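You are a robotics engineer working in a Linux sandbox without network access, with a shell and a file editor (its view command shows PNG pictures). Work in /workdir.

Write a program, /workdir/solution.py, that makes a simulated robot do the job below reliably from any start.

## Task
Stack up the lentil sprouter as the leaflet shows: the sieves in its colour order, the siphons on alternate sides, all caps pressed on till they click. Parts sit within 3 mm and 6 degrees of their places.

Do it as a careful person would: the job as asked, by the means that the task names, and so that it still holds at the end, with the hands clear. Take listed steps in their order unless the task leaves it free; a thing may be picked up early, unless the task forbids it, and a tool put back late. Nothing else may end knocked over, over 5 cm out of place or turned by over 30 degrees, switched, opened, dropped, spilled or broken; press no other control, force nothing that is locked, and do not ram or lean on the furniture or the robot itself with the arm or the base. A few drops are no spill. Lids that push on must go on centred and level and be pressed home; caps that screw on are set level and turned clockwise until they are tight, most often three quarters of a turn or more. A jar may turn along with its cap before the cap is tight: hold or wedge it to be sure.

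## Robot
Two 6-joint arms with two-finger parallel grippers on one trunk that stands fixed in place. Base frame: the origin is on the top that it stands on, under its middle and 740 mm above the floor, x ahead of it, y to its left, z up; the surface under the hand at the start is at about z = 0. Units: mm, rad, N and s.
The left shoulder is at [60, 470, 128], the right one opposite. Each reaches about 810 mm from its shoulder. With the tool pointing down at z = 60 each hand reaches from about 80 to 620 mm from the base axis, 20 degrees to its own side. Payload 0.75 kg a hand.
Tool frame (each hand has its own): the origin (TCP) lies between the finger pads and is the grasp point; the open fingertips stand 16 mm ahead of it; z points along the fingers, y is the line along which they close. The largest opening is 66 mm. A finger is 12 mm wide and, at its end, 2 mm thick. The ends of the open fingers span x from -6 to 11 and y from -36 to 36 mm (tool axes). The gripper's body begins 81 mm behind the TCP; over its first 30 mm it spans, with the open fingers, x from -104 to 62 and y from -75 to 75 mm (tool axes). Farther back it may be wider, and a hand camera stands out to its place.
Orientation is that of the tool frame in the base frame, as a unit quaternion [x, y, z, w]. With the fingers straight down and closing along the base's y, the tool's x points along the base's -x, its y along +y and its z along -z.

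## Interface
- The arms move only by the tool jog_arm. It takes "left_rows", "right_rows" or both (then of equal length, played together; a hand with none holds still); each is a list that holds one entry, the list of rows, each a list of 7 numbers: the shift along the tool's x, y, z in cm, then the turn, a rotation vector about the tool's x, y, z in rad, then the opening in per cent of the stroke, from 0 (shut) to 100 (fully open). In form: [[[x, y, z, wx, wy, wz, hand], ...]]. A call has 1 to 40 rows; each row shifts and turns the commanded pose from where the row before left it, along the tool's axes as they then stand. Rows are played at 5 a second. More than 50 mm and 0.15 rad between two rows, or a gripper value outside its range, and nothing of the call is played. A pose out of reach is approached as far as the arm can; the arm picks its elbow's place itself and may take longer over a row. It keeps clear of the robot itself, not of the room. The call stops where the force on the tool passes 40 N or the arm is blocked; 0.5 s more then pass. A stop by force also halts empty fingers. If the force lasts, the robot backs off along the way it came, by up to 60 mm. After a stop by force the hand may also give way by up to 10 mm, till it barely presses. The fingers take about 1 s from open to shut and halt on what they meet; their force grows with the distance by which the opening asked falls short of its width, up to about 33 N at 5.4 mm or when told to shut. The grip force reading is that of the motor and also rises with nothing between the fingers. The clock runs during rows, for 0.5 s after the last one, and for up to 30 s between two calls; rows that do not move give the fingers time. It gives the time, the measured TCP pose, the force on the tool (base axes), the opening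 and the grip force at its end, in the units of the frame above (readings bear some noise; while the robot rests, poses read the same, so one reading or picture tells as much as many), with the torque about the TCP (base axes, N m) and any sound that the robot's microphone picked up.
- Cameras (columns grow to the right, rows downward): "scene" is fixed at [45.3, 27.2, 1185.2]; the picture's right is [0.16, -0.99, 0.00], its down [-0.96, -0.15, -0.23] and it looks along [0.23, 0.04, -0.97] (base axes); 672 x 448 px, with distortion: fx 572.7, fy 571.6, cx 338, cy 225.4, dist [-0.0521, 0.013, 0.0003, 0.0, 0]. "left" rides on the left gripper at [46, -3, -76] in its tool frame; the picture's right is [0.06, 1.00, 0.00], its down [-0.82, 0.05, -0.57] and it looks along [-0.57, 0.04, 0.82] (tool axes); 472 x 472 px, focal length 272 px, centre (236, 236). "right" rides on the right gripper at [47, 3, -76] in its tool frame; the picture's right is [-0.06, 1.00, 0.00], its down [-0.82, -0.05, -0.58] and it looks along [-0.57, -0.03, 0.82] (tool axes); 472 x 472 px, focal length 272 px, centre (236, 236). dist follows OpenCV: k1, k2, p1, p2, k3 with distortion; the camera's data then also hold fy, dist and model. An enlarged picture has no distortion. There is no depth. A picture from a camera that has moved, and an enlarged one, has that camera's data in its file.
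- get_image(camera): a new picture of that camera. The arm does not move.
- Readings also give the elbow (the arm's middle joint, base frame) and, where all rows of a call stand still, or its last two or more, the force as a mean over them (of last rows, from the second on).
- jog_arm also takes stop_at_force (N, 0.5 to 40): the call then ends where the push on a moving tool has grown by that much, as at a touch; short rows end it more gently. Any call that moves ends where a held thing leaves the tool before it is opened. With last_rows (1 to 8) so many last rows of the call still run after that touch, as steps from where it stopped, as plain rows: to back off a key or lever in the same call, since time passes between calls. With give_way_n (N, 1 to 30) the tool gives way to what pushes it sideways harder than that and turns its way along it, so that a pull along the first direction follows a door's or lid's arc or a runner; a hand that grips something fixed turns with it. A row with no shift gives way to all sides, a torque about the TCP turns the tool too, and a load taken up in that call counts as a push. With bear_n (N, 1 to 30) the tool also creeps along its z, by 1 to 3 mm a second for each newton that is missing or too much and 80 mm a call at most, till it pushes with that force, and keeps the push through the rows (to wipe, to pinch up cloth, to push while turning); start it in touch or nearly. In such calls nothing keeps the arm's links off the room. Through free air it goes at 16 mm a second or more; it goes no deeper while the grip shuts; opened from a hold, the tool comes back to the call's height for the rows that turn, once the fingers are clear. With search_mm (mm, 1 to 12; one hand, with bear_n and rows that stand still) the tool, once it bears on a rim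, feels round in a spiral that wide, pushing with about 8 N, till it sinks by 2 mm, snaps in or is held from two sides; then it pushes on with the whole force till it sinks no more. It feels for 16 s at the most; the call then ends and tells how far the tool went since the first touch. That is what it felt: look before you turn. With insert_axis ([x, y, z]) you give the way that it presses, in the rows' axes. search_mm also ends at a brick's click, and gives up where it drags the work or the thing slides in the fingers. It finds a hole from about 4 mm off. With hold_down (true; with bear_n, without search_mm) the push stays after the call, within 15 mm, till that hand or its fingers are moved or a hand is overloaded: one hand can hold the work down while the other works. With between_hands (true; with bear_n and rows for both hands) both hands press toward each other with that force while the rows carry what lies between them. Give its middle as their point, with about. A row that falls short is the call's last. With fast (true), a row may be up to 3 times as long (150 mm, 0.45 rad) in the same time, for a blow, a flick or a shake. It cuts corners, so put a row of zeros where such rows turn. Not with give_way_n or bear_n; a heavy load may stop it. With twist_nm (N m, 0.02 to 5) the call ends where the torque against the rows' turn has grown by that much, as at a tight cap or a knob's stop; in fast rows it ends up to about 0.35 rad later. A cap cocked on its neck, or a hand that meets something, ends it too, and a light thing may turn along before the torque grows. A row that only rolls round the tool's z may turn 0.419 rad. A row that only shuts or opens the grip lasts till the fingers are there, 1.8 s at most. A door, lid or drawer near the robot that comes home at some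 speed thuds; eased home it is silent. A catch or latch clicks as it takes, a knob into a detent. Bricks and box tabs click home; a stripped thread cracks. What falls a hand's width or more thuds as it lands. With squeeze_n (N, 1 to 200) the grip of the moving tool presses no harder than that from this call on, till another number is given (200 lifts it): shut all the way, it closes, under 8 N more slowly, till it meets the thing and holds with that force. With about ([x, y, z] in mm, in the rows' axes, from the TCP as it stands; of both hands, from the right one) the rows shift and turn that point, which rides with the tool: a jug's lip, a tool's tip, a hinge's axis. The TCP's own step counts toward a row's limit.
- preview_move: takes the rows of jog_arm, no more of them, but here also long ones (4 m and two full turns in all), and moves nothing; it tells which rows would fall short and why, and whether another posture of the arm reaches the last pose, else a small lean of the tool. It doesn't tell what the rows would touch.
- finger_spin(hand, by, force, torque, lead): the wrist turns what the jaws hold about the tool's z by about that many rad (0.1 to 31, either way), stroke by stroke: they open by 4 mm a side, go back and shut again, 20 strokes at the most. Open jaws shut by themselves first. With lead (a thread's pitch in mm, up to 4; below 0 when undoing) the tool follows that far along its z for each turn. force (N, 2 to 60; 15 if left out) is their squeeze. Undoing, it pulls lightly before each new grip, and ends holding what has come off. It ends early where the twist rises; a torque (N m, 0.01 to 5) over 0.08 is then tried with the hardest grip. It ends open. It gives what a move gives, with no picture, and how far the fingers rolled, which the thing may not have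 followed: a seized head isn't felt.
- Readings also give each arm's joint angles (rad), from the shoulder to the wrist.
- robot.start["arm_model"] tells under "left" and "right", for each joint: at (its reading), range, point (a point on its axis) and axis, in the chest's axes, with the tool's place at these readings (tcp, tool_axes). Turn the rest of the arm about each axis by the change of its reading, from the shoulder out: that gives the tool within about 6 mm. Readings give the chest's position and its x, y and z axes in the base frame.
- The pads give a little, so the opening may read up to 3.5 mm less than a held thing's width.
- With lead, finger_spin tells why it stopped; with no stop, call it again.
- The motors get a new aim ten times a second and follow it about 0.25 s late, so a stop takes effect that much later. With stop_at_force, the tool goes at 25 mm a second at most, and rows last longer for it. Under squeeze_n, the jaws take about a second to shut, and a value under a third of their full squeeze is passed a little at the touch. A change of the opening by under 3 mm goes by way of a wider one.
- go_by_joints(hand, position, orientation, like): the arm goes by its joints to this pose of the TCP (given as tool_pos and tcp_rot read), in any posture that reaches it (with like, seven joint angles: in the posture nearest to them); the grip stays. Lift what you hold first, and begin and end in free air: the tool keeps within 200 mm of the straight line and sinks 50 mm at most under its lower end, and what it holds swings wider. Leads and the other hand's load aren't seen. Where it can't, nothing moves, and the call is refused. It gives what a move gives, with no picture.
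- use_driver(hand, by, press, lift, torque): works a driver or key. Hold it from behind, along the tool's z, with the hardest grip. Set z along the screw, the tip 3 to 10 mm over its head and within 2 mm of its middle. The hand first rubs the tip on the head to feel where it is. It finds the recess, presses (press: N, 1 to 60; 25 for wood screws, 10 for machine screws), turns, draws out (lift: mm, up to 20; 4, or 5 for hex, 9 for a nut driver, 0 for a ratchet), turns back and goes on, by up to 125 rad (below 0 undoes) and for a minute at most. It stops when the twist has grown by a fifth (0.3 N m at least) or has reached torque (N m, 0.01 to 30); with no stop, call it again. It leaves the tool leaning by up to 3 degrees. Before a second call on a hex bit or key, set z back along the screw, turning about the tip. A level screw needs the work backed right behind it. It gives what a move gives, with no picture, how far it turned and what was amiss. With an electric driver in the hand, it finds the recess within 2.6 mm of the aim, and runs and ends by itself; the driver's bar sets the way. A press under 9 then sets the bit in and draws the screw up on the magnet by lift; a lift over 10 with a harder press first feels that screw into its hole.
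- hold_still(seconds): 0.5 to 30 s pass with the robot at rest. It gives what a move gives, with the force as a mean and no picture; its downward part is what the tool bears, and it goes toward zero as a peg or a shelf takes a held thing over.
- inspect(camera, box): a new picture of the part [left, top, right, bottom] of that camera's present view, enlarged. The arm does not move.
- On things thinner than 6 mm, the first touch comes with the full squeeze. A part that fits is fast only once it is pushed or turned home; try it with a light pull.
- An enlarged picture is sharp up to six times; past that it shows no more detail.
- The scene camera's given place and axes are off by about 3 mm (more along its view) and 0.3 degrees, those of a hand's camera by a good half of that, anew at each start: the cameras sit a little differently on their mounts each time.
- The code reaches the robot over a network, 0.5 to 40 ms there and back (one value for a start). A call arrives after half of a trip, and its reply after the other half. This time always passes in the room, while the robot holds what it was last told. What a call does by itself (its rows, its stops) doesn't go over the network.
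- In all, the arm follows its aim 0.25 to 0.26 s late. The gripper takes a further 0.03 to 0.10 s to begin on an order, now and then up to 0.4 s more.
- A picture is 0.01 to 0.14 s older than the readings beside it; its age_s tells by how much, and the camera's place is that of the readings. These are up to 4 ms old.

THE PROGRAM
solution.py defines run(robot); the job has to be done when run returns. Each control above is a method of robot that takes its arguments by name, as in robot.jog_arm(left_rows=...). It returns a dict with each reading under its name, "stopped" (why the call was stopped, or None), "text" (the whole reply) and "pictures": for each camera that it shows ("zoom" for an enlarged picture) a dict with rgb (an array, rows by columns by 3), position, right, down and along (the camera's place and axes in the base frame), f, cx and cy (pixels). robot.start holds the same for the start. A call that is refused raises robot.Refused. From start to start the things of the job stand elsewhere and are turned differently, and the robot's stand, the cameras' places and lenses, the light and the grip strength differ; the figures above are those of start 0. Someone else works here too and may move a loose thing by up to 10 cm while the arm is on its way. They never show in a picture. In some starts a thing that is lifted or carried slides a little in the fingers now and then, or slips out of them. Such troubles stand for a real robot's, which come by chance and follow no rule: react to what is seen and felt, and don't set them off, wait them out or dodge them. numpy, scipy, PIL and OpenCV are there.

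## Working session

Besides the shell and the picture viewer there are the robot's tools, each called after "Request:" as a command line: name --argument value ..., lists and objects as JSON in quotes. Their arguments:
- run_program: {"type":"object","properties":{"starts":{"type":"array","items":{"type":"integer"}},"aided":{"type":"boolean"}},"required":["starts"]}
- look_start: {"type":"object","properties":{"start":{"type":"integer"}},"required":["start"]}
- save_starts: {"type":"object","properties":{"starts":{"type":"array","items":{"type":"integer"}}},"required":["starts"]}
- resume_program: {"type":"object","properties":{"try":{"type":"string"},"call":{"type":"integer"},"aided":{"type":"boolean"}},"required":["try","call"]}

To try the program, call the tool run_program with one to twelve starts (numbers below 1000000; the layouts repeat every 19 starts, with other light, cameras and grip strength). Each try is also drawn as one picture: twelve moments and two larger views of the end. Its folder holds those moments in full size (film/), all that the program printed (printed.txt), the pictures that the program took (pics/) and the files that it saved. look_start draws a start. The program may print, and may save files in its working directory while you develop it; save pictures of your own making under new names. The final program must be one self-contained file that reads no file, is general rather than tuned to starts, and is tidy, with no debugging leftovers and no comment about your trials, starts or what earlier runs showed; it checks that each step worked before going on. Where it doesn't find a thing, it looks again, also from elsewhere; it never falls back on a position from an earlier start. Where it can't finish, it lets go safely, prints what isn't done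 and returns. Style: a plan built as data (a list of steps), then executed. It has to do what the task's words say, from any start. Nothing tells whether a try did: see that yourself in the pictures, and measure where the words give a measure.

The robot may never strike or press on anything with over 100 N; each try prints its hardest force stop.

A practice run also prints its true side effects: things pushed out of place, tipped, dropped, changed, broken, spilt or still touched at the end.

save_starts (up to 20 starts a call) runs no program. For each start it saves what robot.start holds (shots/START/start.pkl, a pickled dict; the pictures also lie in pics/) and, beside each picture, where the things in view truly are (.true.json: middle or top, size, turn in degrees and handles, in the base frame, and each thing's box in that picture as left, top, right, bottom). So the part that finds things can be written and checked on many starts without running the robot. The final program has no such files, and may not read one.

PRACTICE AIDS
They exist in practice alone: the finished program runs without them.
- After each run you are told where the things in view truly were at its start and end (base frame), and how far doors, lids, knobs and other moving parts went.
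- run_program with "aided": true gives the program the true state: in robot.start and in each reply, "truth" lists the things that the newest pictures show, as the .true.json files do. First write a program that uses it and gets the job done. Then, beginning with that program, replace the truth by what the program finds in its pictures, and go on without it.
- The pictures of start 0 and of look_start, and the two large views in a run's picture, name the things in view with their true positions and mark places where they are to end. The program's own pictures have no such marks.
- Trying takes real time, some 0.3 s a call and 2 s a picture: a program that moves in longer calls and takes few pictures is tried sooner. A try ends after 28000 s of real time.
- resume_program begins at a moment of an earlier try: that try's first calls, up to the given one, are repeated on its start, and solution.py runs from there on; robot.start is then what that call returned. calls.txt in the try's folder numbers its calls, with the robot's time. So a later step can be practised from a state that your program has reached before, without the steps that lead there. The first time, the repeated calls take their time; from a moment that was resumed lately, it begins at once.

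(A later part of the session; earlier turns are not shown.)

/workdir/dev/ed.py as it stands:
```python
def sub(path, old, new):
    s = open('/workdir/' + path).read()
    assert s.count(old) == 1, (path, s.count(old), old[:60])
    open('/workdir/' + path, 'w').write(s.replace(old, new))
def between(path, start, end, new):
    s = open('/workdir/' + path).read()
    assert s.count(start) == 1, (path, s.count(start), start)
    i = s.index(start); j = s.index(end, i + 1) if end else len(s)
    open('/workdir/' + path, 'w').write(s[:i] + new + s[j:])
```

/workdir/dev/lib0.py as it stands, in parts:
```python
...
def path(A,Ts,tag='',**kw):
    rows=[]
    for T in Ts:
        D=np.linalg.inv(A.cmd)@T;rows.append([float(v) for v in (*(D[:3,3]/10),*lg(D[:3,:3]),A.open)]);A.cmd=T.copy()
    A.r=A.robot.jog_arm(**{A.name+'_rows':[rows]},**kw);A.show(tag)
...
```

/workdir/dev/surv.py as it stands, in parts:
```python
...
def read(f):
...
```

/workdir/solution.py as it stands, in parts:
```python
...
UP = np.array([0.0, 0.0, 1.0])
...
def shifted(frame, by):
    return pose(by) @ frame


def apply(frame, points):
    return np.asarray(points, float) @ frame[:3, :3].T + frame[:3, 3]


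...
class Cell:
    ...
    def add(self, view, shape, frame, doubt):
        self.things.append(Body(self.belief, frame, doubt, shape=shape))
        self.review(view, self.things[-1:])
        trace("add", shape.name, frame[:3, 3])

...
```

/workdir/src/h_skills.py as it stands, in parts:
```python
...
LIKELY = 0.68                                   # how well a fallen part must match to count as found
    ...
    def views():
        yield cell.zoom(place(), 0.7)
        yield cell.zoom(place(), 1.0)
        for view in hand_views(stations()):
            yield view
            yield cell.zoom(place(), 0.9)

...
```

View /workdir/view/a.jpg

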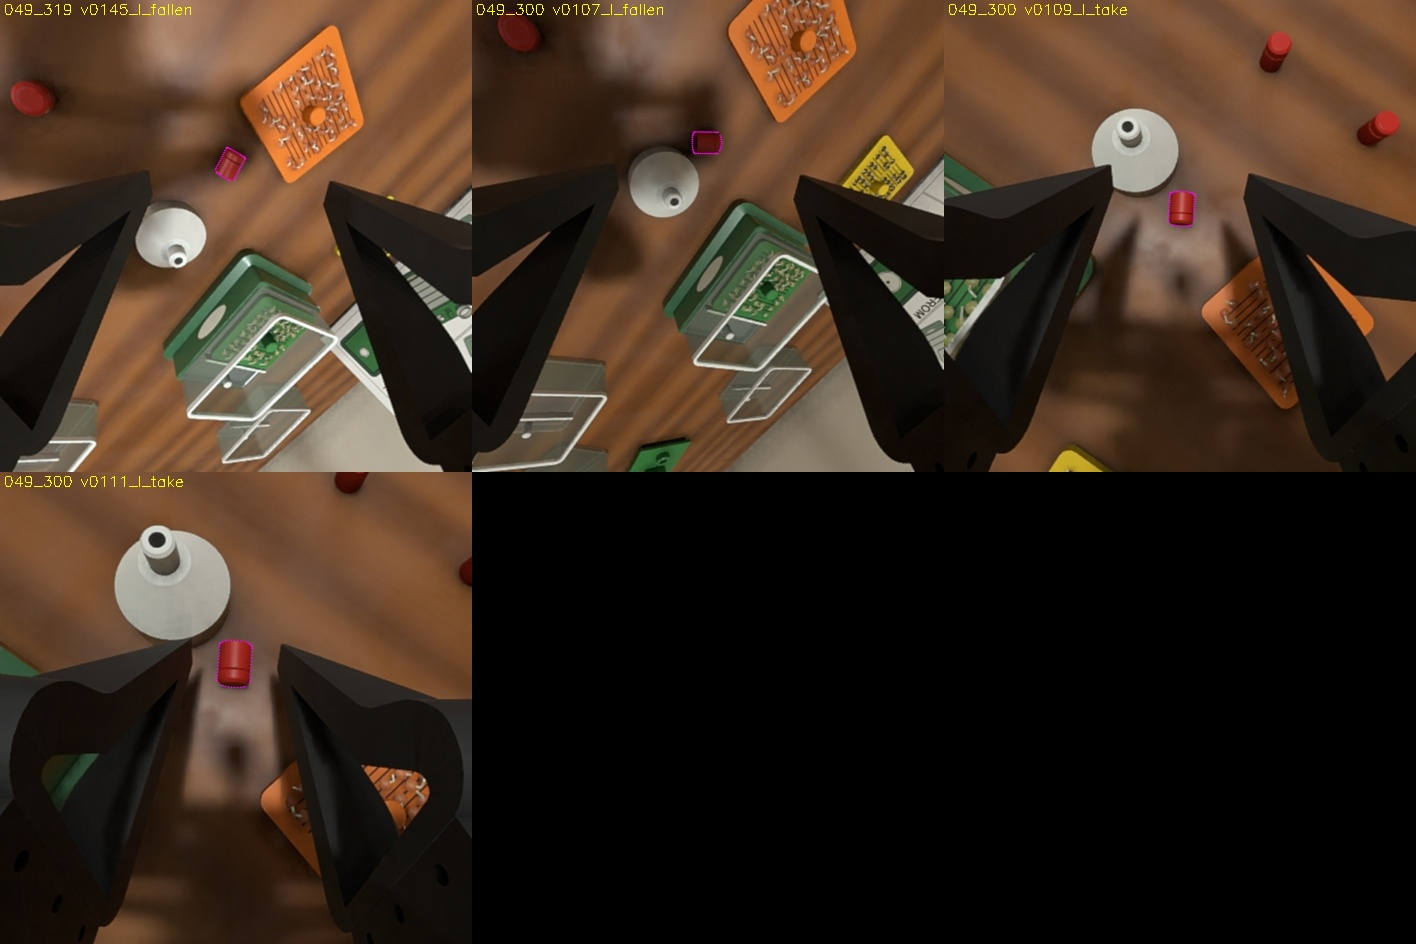

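```bash
cd /workdir && wc -l src/*.py && cat src/h_skills.py
```

```text
   101 src/a_geom.py
   186 src/b_shape.py
   265 src/c_fit.py
   244 src/d_arm.py
    87 src/e_belief.py
   290 src/f_cell.py
   269 src/g_plan.py
   448 src/h_skills.py
   311 src/i_job.py
  2201 total
# ---------------------------------------------------------------- finding things

# Postures, in the terms of Arm.posture.
HOME = (0, 260, 300)
FIRST_LOOKS = ((40, 400, 250, 0, 0), (55, 500, 280, 20, 0), (60, 380, 200, 0, 90), (20, 430, 230, 10, -70))
SEARCH = [(bearing, radius, 270, (radius - 380) / 7)
          for radius, bearings in ((260, (10, 75)), (330, (85, 45, 0)), (410, (0, 40, 75)),
                                   (490, (68, 35, 0)), (560, (5, 30, 60)))
          for bearing in bearings]
PUSHED = spread((7, 7, 0), (0, 0, 6 * DEG))     # how far a resting thing may have been nudged
RAISED = 3.0                                    # above this height a thing does not stand on the table
LIKELY = 0.68                                   # how well a fallen part must match to count as found
SLIP = 1.5, 4 * DEG, 4.0                        # how far a held one may slide, swivel and sink


def travel(arm, joints):
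    arm.get_in_step()
    arm.follow(way_to(arm, joints))


def go_home(arm):
    if abs(arm.joints - arm.posture(*HOME)).max() > 0.1:
        travel(arm, arm.posture(*HOME))


def look_from(arm, joints):
    arm.opening = STROKE
    travel(arm, joints)
    return arm.cell.view_from(arm)


def hand_views(stations):
    """A picture from each (arm, posture) that is free to be taken up."""
    for arm, posture in stations:
        joints = arm.posture(*posture)
        if not arm.load and Obstacles(arm).room(arm.balls(joints, STROKE)).min() > 30:
            go_home(arm.other)
            yield look_from(arm, joints)


def stations_near(cell, place):
    """The stations of a search, beginning with those that show place."""
    def distance(station):
        arm, posture = station
        return norm(apply(arm.tool_at(arm.posture(*posture)), UP * posture[2])[:2] - place[:2])

    return sorted(itertools.product(cell.arms, SEARCH), key=distance)


def views_round(cell, place):
    """Pictures of the whole table, beginning with those that show place."""
    stations = stations_near(cell, place)
    yield from hand_views(stations[:3])
    for arm in cell.arms:
        go_home(arm)
    yield from cell.tiles()
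    yield from hand_views(stations[3:])


def survey(cell):
    """Finds all the parts; seeing them from several places also calibrates the arms."""
    cell.discover(list(cell.tiles()))
    for view in hand_views(itertools.product(cell.arms, FIRST_LOOKS)):
        cell.take_stock(view)
    views = hand_views(itertools.product(cell.arms[::-1], SEARCH))
    while cell.missing() and (view := next(views, None)):
        cell.take_stock(view)
    pan = find(cell, PAN)[0]
    if np.sin(yaw_of(pan.frame)) > 0:
        pan.local = pan.local @ flat(0, 0, 0, np.pi)
    pan.merit = 1.0
    cell.stack.append(pan)


def search(cell, shapes):
    """Looks round, first where one was last seen, till no part of these shapes is missing."""
    views = views_round(cell, [np.mean(TABLE, axis=1), *cell.lost_at(shapes[0])][-1])
    while set(shapes) & set(cell.missing()) and (view := next(views, None)):
        cell.take_stock(view)


def find(cell, shape):
    """The loose parts of that shape.

    If there seems to be none, it may have been taken for another part, so all are sought anew.
    """
    def found():
        return [thing for thing in cell.loose() if thing.shape is shape]

    search(cell, [shape])
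    if not found():
        for thing in cell.loose():
            cell.forget(thing)
        cell.lost.clear()
        search(cell, list(PARTS))
    if not found():
        raise Trouble(f"no {shape.name} is to be seen")
    return found()


def find_stack(cell):
    """Finds the stack by its topmost carrier after it has been moved."""
    stack, base = cell.stack, cell.carriers()[-1]
    cell.things, cell.stack = [thing for thing in cell.things if thing not in stack], []
    try:
        for view in views_round(cell, base.place):
            guesses = [guess for guess in likely_places(view, base.shape, 3, pose(UP * base.place[2]))
                       if norm(guess[:3, 3] - base.place) < 160]
            for _, seen in cell.sightings(view, base.shape, guesses):
                frame = view.camera @ seen
                turn = wrap(yaw_of(frame) - yaw_of(base.frame), np.pi)
                move = flat(*frame[:2, 3], 0, turn) @ flat(*-base.place[:2])
                for thing in stack:
                    thing.local = move @ thing.local
                cell.belief.loosen(stack, PUSHED)
                base.merit = cell.measure(view, base).support
                return
        raise Trouble("the stack is not to be seen")
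    finally:
        cell.things, cell.stack = cell.things + stack, stack


def fit_askew(cell, shape, guess, views, shift):
    """How well a part that lies anyhow, within about shift of guess, matches the views, and its pose."""
    doubt, merits = spread((shift, shift, 4), np.array([4, 4, 0.7 * shift]) * DEG), {}
    for view in views * 2:
        found = locate(view, shape, guess, doubt, cell.covers(view, guess))
        if found.support < 0.4:
            return 0.0, guess
        guess, doubt = found.pose, inv(inv(doubt) + found.information / 4) + spread(1, DEG)
        merits[view] = found.support * found.share ** 0.2 * (1 + min(1.2 * found.purity, 1)) / 2
        trace("verdict", len(views), "%.2f %.2f %.2f" % (found.support, found.share, found.purity), guess[:3, 3], tilt_of(guess) / DEG)
    return np.mean(list(merits.values())), guess


def best_of(matches):
    return max(matches, key=lambda match: match[0], default=(0.0, None))


def by_its_bore(shape, frame, views):
    """A cap's outline fits it either way round, but its lower end is dark in the middle."""
    ends = [frame, frame @ pose(UP * shape.skin[:, 2].max()) @ DOWN]
    view = max(views, key=lambda view: abs(unit(view.eye - frame[:3, 3]) @ frame[:3, 2]))
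    near, far = sorted(ends, key=lambda end: norm(view.eye - end[:3, 3]))
    rings = np.multiply.outer((1.5, shape.girth - 2), [turn[:3, 0] for turn in shape.turns])
    middle, edge = np.median(sample(view.rgb, view.pixels(apply(near, rings))).sum(2), axis=1)
    trace("bore", middle / edge, unit(view.eye - frame[:3, 3]) @ frame[:3, 2], tilt_of(frame) / DEG)
    return near if middle < 0.75 * edge else far


def confirm(cell, shape, guesses):
    """Looks from two sides whether a part lies near one of these poses, keeping clear of the first."""
    thing, views = Body(cell.belief, guesses[0], spread(2, 2 * DEG), shape=shape), []
    cell.things.append(thing)
    arm = min(cell.arms, key=lambda arm: abs(norm(arm.shoulder - thing.place) - 450))
    go_home(arm.other)
    for joints in lookouts(arm, [apply(thing.frame, shape.skin)], [arm.other.balls(arm.other.joints, STROKE)],
                           25 * DEG):
        views.append(look_from(arm, joints))
        cell.measure(views[-1], cell.carriers()[-1])
    cell.things.remove(thing)
    merit, frame = best_of(fit_askew(cell, shape, guess, order, 14)
                           for guess in guesses for order in (views, views[::-1]))
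    trace("fallen?", merit)
    if merit > LIKELY:
        cell.add(views[-1], shape, by_its_bore(shape, frame, views) if shape in (CAP, VENT) else frame,
                 spread(2, 2 * DEG))
        show("fallen")
    return merit > LIKELY


def resting(shape, tilt):
    """The pose of a part that touches the table so tilted, with its outline over the origin."""
    frame = pose(turn=rot(tilt)) @ pose(-UP * shape.level)
    return shifted(frame, -UP * apply(frame, shape.skin)[:, 2].min())


def search_fallen(cell, step, place):
    """Looks for a part that was dropped near place and may lie askew, on the stack or elsewhere."""
    shape, seat = step.shape, cell.carriers()[-1].frame @ step.seat
    on_stack = [shifted(seat, UP * step.entry), seat]
    on_stack += [nudged(seat, np.r_[UP * step.entry / 2, slope * DEG * axis])
                 for axis in seat[:3, :2].T for slope in (18, -18)]
    if norm(place[:2] - seat[:2, 3]) < 130 and confirm(cell, shape, on_stack):
        return
    rests = [pose(), pose(UP * (RIM if shape.period else FLOOR))]
    rests += [resting(shape, axis * slope * DEG)
              for axis in np.eye(3)[0 if shape.period else 1:2] for slope in shape.slopes]
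    for view in itertools.islice(hand_views(stations_near(cell, place)), 12):
        guesses = [guess for rest in rests for guess in likely_places(view, shape, PARTS[shape] + 1, rest)
                   if all(norm(guess[:2, 3] - like.place[:2]) > 25 for like in cell.all_of(shape))]
        merit, frame = best_of(fit_askew(cell, shape, guess, [view], 5) for guess in guesses)
        trace("glimpse", merit, frame is not None and (frame[:3, 3], tilt_of(frame) / DEG))
        if merit > LIKELY:
            alike = [flat(*apply(frame, UP * shape.level)[:2], 0, yaw * DEG) @ rest
                     for rest in rests if not shape.period
                     for yaw in range(0, 360, 45 if tilt_of(rest) else 360)]
            if confirm(cell, shape, [frame, *alike]):
                return


def study_leaflet(cell):
    """From the bottom up, each sieve's colour and whether its siphon is on the right."""
    def place():
        return np.array([(TABLE[0][1] - 100, 100, 130), *[seen.place for seen in cell.all_of(LEAFLET)]][-1])

    def stations():
        for arm, aside in itertools.product(cell.arms, (-90, 90, -220, 220)):
            x, y, _ = place() + (0, aside, 0) - arm.shoulder
            yield arm, (-arm.side * np.arctan2(y, x) / DEG, np.clip(np.hypot(x, y) - 280, 340, 490), 380, 38)

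    def views():
        yield cell.zoom(place(), 0.7)
        yield cell.zoom(place(), 1.0)
        for view in hand_views(stations()):
            yield view
            yield cell.zoom(place(), 0.9)

    for arm in cell.arms:
        go_home(arm)
    levels = [None] * len(SIEVES)
    for view in views():
        if not cell.all_of(LEAFLET):
            cell.discover_leaflet(view)
        for leaflet in cell.all_of(LEAFLET):
            found = cell.sight(view, leaflet)
            if found.support > 0.5:
                levels = [read_panel(view, found.pose, level) or old for level, old in enumerate(levels)]
        if all(levels):
            colours, sides = zip(*levels)
            if len(set(colours)) == len(SIEVES) and np.diff(sides).all():
                return levels
    raise Trouble("the leaflet could not be read")


# ---------------------------------------------------------------- handling things

def settle(arm, tool, within, tries=4):
    """Steers the pads to within (sideways, upright) millimetres of a pose."""
    for left in reversed(range(tries)):
        arm.move(tool, pace=8)
        miss = apply(tool, PAD) - apply(arm.frame, PAD)
        trace("settle", miss)
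        if norm(miss[:2]) < within[0] and abs(miss[2]) < within[1]:
            break
        if left == 2 and norm(miss) > 3.5:
            arm.lose_step()
            arm.get_in_step()


def play_between_pads(thing, shift, turn, drop=0.0):
    """The doubt of a held thing's pose if it can slide, sink and swivel between the pads."""
    doubt, down = spread((shift, 0.3, shift), (DEG, turn, DEG)), thing.hand.frame[2, :3]
    doubt[:3, :3] += np.outer(down, down) * drop ** 2
    if thing.shape in SIEVES.values():
        doubt[3:, 3:] += np.outer(thing.local[:3, 2], thing.local[:3, 2]) * (turn + DEG) ** 2
    spin = lever(thing.local[:3, 3] - PAD)
    return spin @ doubt @ spin.T


def attach(arm, thing, grasp):
    """The shut pads have centred the thing and squared it up."""
    thing.pass_to(arm)
    closing, axis = np.array([0.0, 1.0, 0.0]), thing.local[:3, 2]
    across = (thing.local @ grasp.tool)[:3, 1] if thing.shape.ways == 1 else closing - axis * axis[1]
    point = apply(thing.local @ grasp.tool, PAD)
    thing.local = pose(point * (1, 0, 1), rot(np.cross(across, closing))) @ shifted(thing.local, -point)
    arm.cell.belief.fade(thing.slot, 0, play_between_pads(thing, 0.8, 1.2 * DEG))
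    arm.load, arm.grasp = thing, grasp


def close_on(arm, thing, grasp, away):
    """Comes up to a thing from the direction away, looking as it goes, and grips it."""
    cell, name = arm.cell, thing.shape.name

    def before(distance):
        return shifted(thing.frame @ grasp.tool, away * distance)

    def check(enough):
        expected, view = thing.frame, cell.view_from(arm)
        found = check_hold(thing.hand, view) if thing.hand else cell.track(view, [thing], PUSHED)
        show("take")
        if found.support < enough:
            if not thing.hand:
                cell.forget(thing)
            raise Trouble(f"the {name} is not where it was seen")
        if norm(apply(inv(expected) @ thing.frame, thing.shape.skin) - thing.shape.skin, axis=1).max() > 20:
            raise Trouble(f"the {name} lies otherwise than it seemed to")

    arm.opening = min(grasp.width + 2 * TAKING, STROKE)
    travel(arm, arm.joints_for(before(LIFT)))
    check(0.62)
    arm.opening = min(grasp.width + TAKING, STROKE)
    arm.move(before(26))
    check(0.5)
    settle(arm, before(0), (1.5, 2))
    arm.grip(0)
    trace("gap", arm.gap)
    if not max(grasp.width - 3.5, 1) < arm.gap < grasp.width + 1.5:
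        arm.balked.append(arm.joints_for(before(0)))
        arm.grip(min(arm.gap + TAKING, STROKE))
        arm.move(shifted(arm.frame, away * LIFT))
        if thing.place[2] > RAISED and not thing.hand:
            cell.forget(thing)
        raise Trouble(f"the fingers did not close on the {name}")
    attach(arm, thing, grasp)


def take(thing, route):
    arm, away = route.arm, route.arm.way_up(thing.place)
    go_home(arm.other)
    close_on(arm, thing, route.grasp, away)
    arm.move(shifted(arm.frame, away * LIFT), pace=16)
    check_grip(arm)


def check_grip(arm):
    if arm.load and arm.gap < 0.4 * arm.grasp.width:
        thing, arm.load = arm.load, None
        arm.cell.forget(thing)
        raise Trouble(f"the {thing.shape.name} slipped out of the fingers")


def check_hold(arm, view):
    """Makes sure that a thing is still held, and sees whether it has slid."""
    check_grip(arm)
    return arm.cell.track(view, [arm.load], play_between_pads(arm.load, *SLIP))


def look_at_load(arm):
    """Checks the hold with the hand's own camera, which sees too little of a tray for that."""
    check_grip(arm)
    if arm.load.shape is not TRAY:
        check_hold(arm, arm.cell.view_from(arm))
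        show("own")


def line_up(arm, target, away):
    """The tool pose at which the held thing, turned as suits the arm best, is at target."""
    thing, obstacles = arm.load, Obstacles(arm, leeway=0.7)
    options = [thing.local @ turn for turn in thing.shape.turns]
    costs = [obstacles.cost(target @ inv(local), arm.gap + LETTING_GO, away) for local in options]
    if min(costs) == np.inf:
        raise Trouble(f"the {thing.shape.name} cannot be brought to its place as it is held")
    thing.local = options[np.argmin(costs)]
    return target @ inv(thing.local)


def let_go(arm, away):
    """Opens the fingers, widely where there is room, and draws them back."""
    thing, obstacles = arm.load, Obstacles(arm, [arm.load])
    if thing.hand is arm:
        thing.pass_to(None)
    arm.load = None
    openings = np.minimum(arm.gap + LETTING_GO + np.arange(1, 14, 3), STROKE)
    arm.grip(max((gap for gap in openings if obstacles.room(arm.balls(arm.joints, gap)).min() > 3),
                 default=openings[0]))
    arm.move(shifted(arm.frame, away))


def hand_over(meeting, route):
    """The other arm brings its load to the pose meeting, where the route's arm takes it."""
    giver = route.arm.other
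    away = np.array([0.0, giver.side, 0.0])
    travel(giver, giver.joints_for(line_up(giver, meeting, away * LIFT)))
    look_at_load(giver)
    close_on(route.arm, giver.load, route.grasp, -away)
    let_go(giver, away * LIFT)
    check_grip(route.arm)


def set_down(arm, target):
    thing = arm.load
    travel(arm, arm.joints_for(shifted(line_up(arm, target, UP * LIFT), UP * LIFT)))
    look_at_load(arm)
    arm.move(shifted(target @ inv(thing.local), UP * 12))
    settle(arm, shifted(target @ inv(thing.local), -UP), (6, 1.5), tries=2)
    let_go(arm, UP * LIFT)
    thing.local = flat(*thing.place[:2], 0, yaw_of(thing.frame))
    arm.cell.belief.fade(thing.slot, 0, ON_TABLE / 4)


def put_aside(arm):
    """Sets whatever an arm holds down on a free part of the table, the way up that it stands."""
    thing = arm.load
    for thing.local, target in itertools.product((thing.local, inv(arm.grasp.tool)),
                                                 free_poses(arm.cell, thing)):
        if thing.local[2, 2] > 0:
            giving, taking = hand_over_routes(arm, thing, {arm.grasp.family: (0, arm.grasp)}, target, LIFT)
            if taking.arm:
                hand_over(giving.target, taking)
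                return set_down(taking.arm, target)
        elif any(Obstacles(arm).cost(target @ inv(thing.local @ turn), arm.gap + TAKING, UP * LIFT)
                 < np.inf for turn in thing.shape.turns):
            return set_down(arm, target)
    raise Trouble(f"there is no place to set the {thing.shape.name} down")


def choose(cell, step):
    """Of like parts the one that will be hardest to bring once the stack is tall."""
    base = cell.carriers()[-1].frame
    dropped = [place for place in cell.lost_at(step.shape) if place[2] > RAISED]
    if dropped and step.shape in cell.missing():
        search_fallen(cell, step, dropped[-1])
    things = find(cell, step.shape)
    highest = max(things, key=lambda thing: thing.place[2])
    if len(things) == 1 or highest.place[2] > RAISED:
        return highest
    to_come = [(TRAY, shifted(base, UP * (RIM - FOOT) * level)) for level in range(1, len(things))]
    last = to_come[-1][1] @ flat(0, 0, 0, np.pi * len(to_come))

    def regret(thing):
        now = direct_route(cell, thing, thing.frame, base @ step.seat, step.rise).cost
        later = direct_route(cell, thing, thing.frame, last @ step.seat, step.rise, to_come).cost
        return min(later, 30) - min(now, 12) - norm(thing.place[:2] - base[:2, 3]) / 200

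    return max(things, key=regret)


def fetch(cell, step):
    """Gets the step's part into a hand that can fit it; returns that arm."""
    thing, target = choose(cell, step), cell.carriers()[-1].frame @ step.seat
    if target[2, 2] < 0 and tilt_of(thing.frame) < 1:
        takes = {arm: Obstacles(arm, [thing]).takes(thing.frame, grasps(thing.shape)) for arm in cell.arms}
        route, taking = min((hand_over_routes(arm, thing, takes[arm], target, step.rise) for arm in takes),
                            key=lambda pair: pair[0].cost + pair[1].cost)
        trace("hand over", route.cost, taking.cost, route.arm and (route.arm.name, route.grasp.family, taking.grasp.family, route.target[:3, 3]))
        if route.arm:
            take(thing, route)
            hand_over(route.target, taking)
            return taking.arm
    else:
        route = direct_route(cell, thing, thing.frame, target, step.rise)
        trace("route", thing.shape.name, thing.place, route.cost, route.arm and (route.arm.name, route.grasp.family))
        if route.cost > AWKWARD and (relay := relay_route(cell, thing, target, step.rise)).cost < route.cost:
            trace("relay", relay.cost, relay.arm.name, relay.target[:3, 3])
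            take(thing, relay)
            set_down(relay.arm, relay.target)
            route = direct_route(cell, thing, thing.frame, target, step.rise)
        if route.arm:
            take(thing, route)
            return route.arm
    if cell.leeway > 0.5:
        cell.forget(thing)
    cell.allow_less_room()
    raise Trouble(f"no arm can bring the {thing.shape.name} to its place")
```

```bash
cd /workdir && cat src/i_job.py && cat dev/final.py
```

```text
# ---------------------------------------------------------------- fitting a part

SEEN = 0.45     # the support of its outline below which the stack counts as lost from sight
SEAT_PLAY = spread((0.7, 0.7, 0.2), (0.15 * DEG, 0.15 * DEG, 0.6 * DEG))


@dataclass
class Step:
    what: str
    shape: Shape
    seat: np.ndarray            # the part's pose on the pan, tray or lid that carries it
    entry: float                # the height over the seat at which the part can first touch
    clicks: bool = False
    slant: float = 48 * DEG     # how far from upright it is best watched
    lead_in: float = 0.0        # how far along x from its seat it is best put into the tray
    drop: float = -0.5          # how far over its seat it is let go; below zero it is leant on

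    @property
    def rise(self):
        return self.entry + 22


def likeliest_aside(failures):
    """Where a part should go in, if it has not at these places beside its supposed seat."""
    grid = np.array(list(itertools.product(*[np.arange(-4, 4.1, 0.5)] * 2, [0])))
    chance = np.exp(-np.hypot(norm(grid, axis=1), 1))
    for failure in failures:
        chance *= 1 - 0.8 * np.exp(-(norm(grid - failure, axis=1) / 1.8) ** 2)
    return grid[chance.argmax()]


class Fitting:
    """One arm fits the part that it holds while the other hand's camera watches."""

    TRIES = 8

    def __init__(self, arm, step):
        self.arm, self.step, self.cell = arm, step, arm.cell
        self.thing, self.base, self.pan = arm.load, arm.cell.carriers()[-1], arm.cell.stack[0]
        self.lookouts, self.aside = [], np.zeros(3)

    @property
    def target(self):
        return self.base.frame @ self.step.seat

    @property
    def clicked(self):
        return self.step.clicks and self.cell.clicked

    def over(self, height):
        lead_in = self.step.lead_in * (height > 2 * FOOT)
        return shifted(self.target @ flat(lead_in, 0) @ inv(self.thing.local), UP * height + self.aside)

    def misfit(self):
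        """The part's way aside from its seat, and how far its highest point is above it."""
        skin = self.thing.shape.skin
        gaps = apply(self.thing.frame, skin) - apply(self.target, skin)
        trace("misfit", offset(self.thing.frame, self.target) / (1, 1, 1, DEG, DEG, DEG), gaps[:, 2].max().round(1), truth_of(self.thing, self.base))
        return gaps.mean(0) * (1, 1, 0), gaps[:, 2].max()

    def is_within(self, height):
        beside, above = self.misfit()
        return norm(beside) < 6 and above < height

    def check_base(self, view, slack):
        stack = sorted(self.cell.stack, key=lambda thing: thing is not self.base)
        found = self.cell.track(view, stack, slack)
        if self.cell.share_in_sight(view, self.base) > 0.4:
            self.base.merit = found.support
            if found.support < SEEN:
                show("nobase")
                raise Trouble("the stack is not where it was seen")
        if self.base is not self.pan and self.cell.share_in_sight(view, self.pan) > 0.15:
            self.cell.measure(view, self.pan, 0.65)

    def allow_for_jolt(self):
        """A touch may have shifted the stack, and made it lean within the play of its trays."""
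        self.cell.belief.loosen(self.cell.stack, PUSHED / 50)
        if self.base is not self.pan:
            self.cell.belief.loosen(self.cell.stack[1:], PUSHED / 50)

    def change_lookout(self):
        self.lookouts.reverse()
        return look_from(self.arm.other, self.lookouts[-1])

    def look(self, view):
        """Measures the part in free air, and its carrier."""
        self.check_base(view, PUSHED / 16)
        check_hold(self.arm, view)
        show("look")
        trace("", self.misfit()[1])

    def look_in_touch(self):
        """Measures the part while it may be pushed askew in the fingers."""
        self.cell.belief.loosen([self.thing], play_between_pads(self.thing, 0.7, 2 * DEG))
        look_at_load(self.arm)
        check_hold(self.arm, self.cell.view_from(self.arm.other))
        show("touch")

    def bring(self):
        arm, step = self.arm, self.step
        if arm.side * (arm.frame[1, 3] - self.base.place[1]) < -40:
            go_home(arm)
        line_up(arm, self.target, UP * step.rise)
        postures = [arm.joints_for(self.over(height)) for height in (step.entry + 10, 0, step.rise + 30)]
        busy = [arm.balls(joints, arm.gap) for joints in (*postures, arm.joints)]
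        sights = [apply(shifted(self.target, UP * (step.entry + 10)), self.thing.shape.skin),
                  apply(self.base.frame, self.base.shape.solids[0].rings[0][::9])]
        self.lookouts = lookouts(arm.other, sights, busy, step.slant)
        self.allow_for_jolt()
        self.check_base(self.change_lookout(), PUSHED)
        show("base")
        travel(arm, arm.joints_for(self.over(step.rise)))

    def aim(self):
        """Brings the part to just above where it goes in, watched from two sides."""
        arm = self.arm
        look_at_load(arm)
        self.look(self.cell.view_from(arm.other))
        if Obstacles(arm, leeway=0.9).cost(self.over(0), arm.gap, 0 * UP) == np.inf:
            raise Trouble(f"the {self.thing.shape.name} has slid too far in the fingers")
        arm.move(self.over(self.step.entry + 10))
        self.look(self.change_lookout())
        settle(arm, self.over(self.step.entry + 3), (1, 3))

    def sink(self):
        """Lowers the part until it rests; tells whether it has gone into its seat."""
        if self.step.lead_in:
            self.arm.move(self.over(self.step.entry - 9), pace=3)
            self.look_in_touch()
            if self.misfit()[1] > self.step.entry - 3:
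                return False
            settle(self.arm, self.over(FOOT + 4), (1.5, 3), tries=2)
        for _ in range(2):
            if not self.is_within(self.step.drop + 2):
                self.arm.move(self.over(self.step.drop - 1), pace=3)
            if self.clicked:
                return True
        self.look_in_touch()
        return self.is_within(0.65 * FOOT)

    def press(self, force):
        """Bears straight down with that force, then eases off."""
        arm = self.arm
        reply = arm.play([arm.told(arm.aim)] * 10, bear_n=force, insert_axis=(-arm.frame[2, :3]).tolist())
        trace("press", force, reply.get("heard"), reply[arm.name + "_force"])
        arm.get_in_step()
        arm.move(arm.frame)

    def press_with_fingertips(self):
        """Pushes on the top of a cap that stands on its peg, until it is heard to click."""
        arm, top = self.arm, self.thing.shape.skin[:, 2].max()
        tip = (PAD[0] - np.clip(20 * arm.frame[2, 0], -4, 4), 0, FINGER[0, 2])
        ready = shifted(arm.frame, apply(self.target, UP * (top + 3)) - apply(arm.frame, tip))
        clear = arm.frame
        arm.grip(0)
        for force in (12, 18, 26):
            if not self.clicked:
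                settle(arm, ready, (1, 2))
                self.press(force)
                arm.move(shifted(arm.frame, UP * 10))
        arm.move(clear)

    def straighten(self):
        """Steers the seated part to its place over the pan, so that the trays' play does not add up.

        A sieve lies loose and cannot draw its tray along, so it goes to the middle of its bed.
        """
        self.aside = (self.pan.place - self.base.place) * (1, 1, 0) * (not self.step.lead_in)
        trace("lean", -self.aside, self.misfit()[0] - self.aside)
        if norm(self.misfit()[0] - self.aside) > 1:
            settle(self.arm, self.over(self.step.drop), (0.8, 3), tries=2)
            self.cell.belief.loosen(self.cell.stack[1:] or [self.pan], PUSHED / 25)
            self.cell.belief.tie(self.thing, self.base, self.step.seat, spread((1.2, 1.2, 9), 9 * DEG))

    def check_seat(self):
        """Makes sure that the part, free of the fingers, sits in its seat."""
        for look in (lambda: self.cell.view_from(self.arm.other), self.change_lookout):
            self.cell.belief.loosen([self.thing], spread((1.5, 1.5, 2), 2 * DEG))
            self.cell.review(look(), [self.thing])
            show("end")
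            if self.is_within(0.6 * FOOT):
                return
        raise Trouble(f"the {self.thing.shape.name} does not sit level in its place")

    def release(self):
        """Presses the part home if it is a cap, and lets go of it."""
        if self.step.clicks and not self.clicked:
            self.press(14)
        self.straighten()
        let_go(self.arm, UP * (self.step.entry + 25))
        if self.step.clicks and not self.clicked:
            self.press_with_fingertips()
        if not self.clicked:
            self.check_seat()
            if self.step.clicks:
                raise Trouble(f"the {self.thing.shape.name} was not heard to click")
        self.allow_for_jolt()
        self.cell.belief.tie(self.thing, self.base, self.step.seat, SEAT_PLAY)
        self.thing.merit = 1.0
        self.cell.stack.append(self.thing)

    def carry_out(self):
        self.bring()
        failures, self.cell.clicked = [], False
        while len(failures) < self.TRIES:
            self.aim()
            if self.sink():
                return self.release()
            beside, above = self.misfit()
            failures.append(beside)
            self.aside = likeliest_aside(failures)
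            trace("RETRY", self.aside)
            self.arm.move(shifted(self.arm.frame, UP * max(self.step.entry + 16 - above, 10)))
            self.allow_for_jolt()
            self.cell.belief.loosen([self.thing], play_between_pads(self.thing, 0.7, 2 * DEG))
        raise Trouble(f"the {self.thing.shape.name} would not go into its place")


# ---------------------------------------------------------------- the job

ATTEMPTS = 7


def make_plan(levels):
    """The leaflet's steps. The pan's x axis points to the robot's right, a tray's to its siphon."""
    plan, facing_right = [], True
    for level, (colour, on_right) in enumerate(levels, 1):
        turn = 0 if on_right == facing_right else np.pi
        plan += [
            Step(f"tray {level}", TRAY, flat(0, 0, RIM - FOOT, turn), FOOT),
            Step(f"{colour} sieve", SIEVES[colour], flat(BED_X, 0, FLOOR), RIM - FLOOR,
                 lead_in=3, drop=2),
            Step(f"siphon cap {level}", CAP, flat(SIPHON_X, 0, FLOOR), SIPHON_TOP - FLOOR, clicks=True)]
        facing_right = on_right
    return plan + [
        Step("lid", LID, flat(0, 0, RIM - FOOT), FOOT),
        Step("funnel", FUNNEL, flat(COLLAR_X, 0, COLLAR_TOP + FUNNEL_NECK) @ DOWN,
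             FUNNEL_TIP - FUNNEL_NECK, slant=62 * DEG),
        Step("vent cap", VENT, flat(VENT_X, 0, LID_TOP), VENT_TOP - LID_TOP, clicks=True)]


def draw_back(arm):
    """Gets a hand out from among the things after its work was broken off."""
    balls = arm.balls(arm.joints, arm.gap)
    if between_balls(balls, arm.other.balls(arm.other.joints, arm.other.gap)) < 30 and not arm.load:
        arm.move(shifted(arm.frame, (0, arm.side * LIFT, 0)))
    elif Obstacles(arm).room(balls).min() < RIM + 5:
        for away in np.outer((50, 30, 15), arm.way_up(arm.frame[:3, 3])):
            if arm.joints_for(shifted(arm.frame, away))[2] > LOWEST[2] - 0.1:
                arm.move(shifted(arm.frame, away))
                break


def clear_hands(cell):
    """Leaves both hands empty and in free air."""
    for arm in cell.arms:
        if arm.load and arm.gap < 0.4 * arm.grasp.width:
            cell.forget(arm.load)
            arm.load = None
        draw_back(arm)
    if cell.stack and cell.carriers()[-1].merit < SEEN:
        find_stack(cell)
    for arm in cell.arms:
        if arm.load:
            go_home(arm.other)
            put_aside(arm)


def persist(cell, action, *arguments):
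    """Does an action, clearing up and starting it afresh whenever it runs into trouble."""
    for attempt in range(1, ATTEMPTS + 1):
        try:
            if attempt > 1:
                clear_hands(cell)
            return action(cell, *arguments)
        except (Trouble, cell.robot.Refused, np.linalg.LinAlgError) as trouble:
            trace("TROUBLE", trouble)
            if attempt == ATTEMPTS:
                raise Trouble(trouble) from trouble


def do_step(cell, step):
    Fitting(fetch(cell, step), step).carry_out()
    cell.leeway = 0.0
    for arm in cell.arms:
        arm.balked.clear()


def withdraw(cell):
    clear_hands(cell)
    for arm in cell.arms:
        go_home(arm)


def run(robot):
    cell, plan = Cell(robot), None
    try:
        plan = make_plan(persist(cell, study_leaflet))
        persist(cell, survey)
        while plan:
            persist(cell, do_step, plan[0])
            del plan[0]
        print("The sprouter is stacked up.")
    except Trouble as trouble:
        undone = ", ".join(step.what for step in plan) if plan else "the whole stack"
        print(f"Stopped, as {trouble}. Not done: {undone}.")
    try:
        persist(cell, withdraw)
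    except Trouble as trouble:
        print(f"The hands are not clear, as {trouble}.")
import glob,re
s=''.join(open(f).read() for f in sorted(glob.glob('/workdir/src/*.py')))
s=re.sub(r'^ *(trace|show)\(.*\n','',s,flags=re.M).rstrip()+'\n'
s=s.replace('        reply = arm.play([arm.told','        arm.play([arm.told')
open('/workdir/solution.py','w').write(s)
print(len(s.splitlines()),'lines; long:',[(i+1,len(l)) for i,l in enumerate(s.splitlines()) if len(l)>110])
```

```bash
cd /workdir && python3 - <<'E'
import sys; sys.path.insert(0,'dev')
from ed import sub
sub('src/h_skills.py','''    if merit > LIKELY:
        cell.add(views[-1], shape, by_its_bore''','''    if merit > LIKELY:
        frame = shifted(frame, UP * max(-apply(frame, shape.skin)[:, 2].min(), 0))
        cell.add(views[-1], shape, by_its_bore''')
E
python3 dev/final.py && python3 -m pyflakes solution.py 2>&1 | head; python3 -c "import ast;ast.parse(open('solution.py').read())"; grep -n "trace\|show(\|truth\|open(" solution.py | head; cp -r src dev/src_050; cp solution.py dev/solution_050.py
```

```text
2174 lines; long: []
python3.13: No module named pyflakes
```

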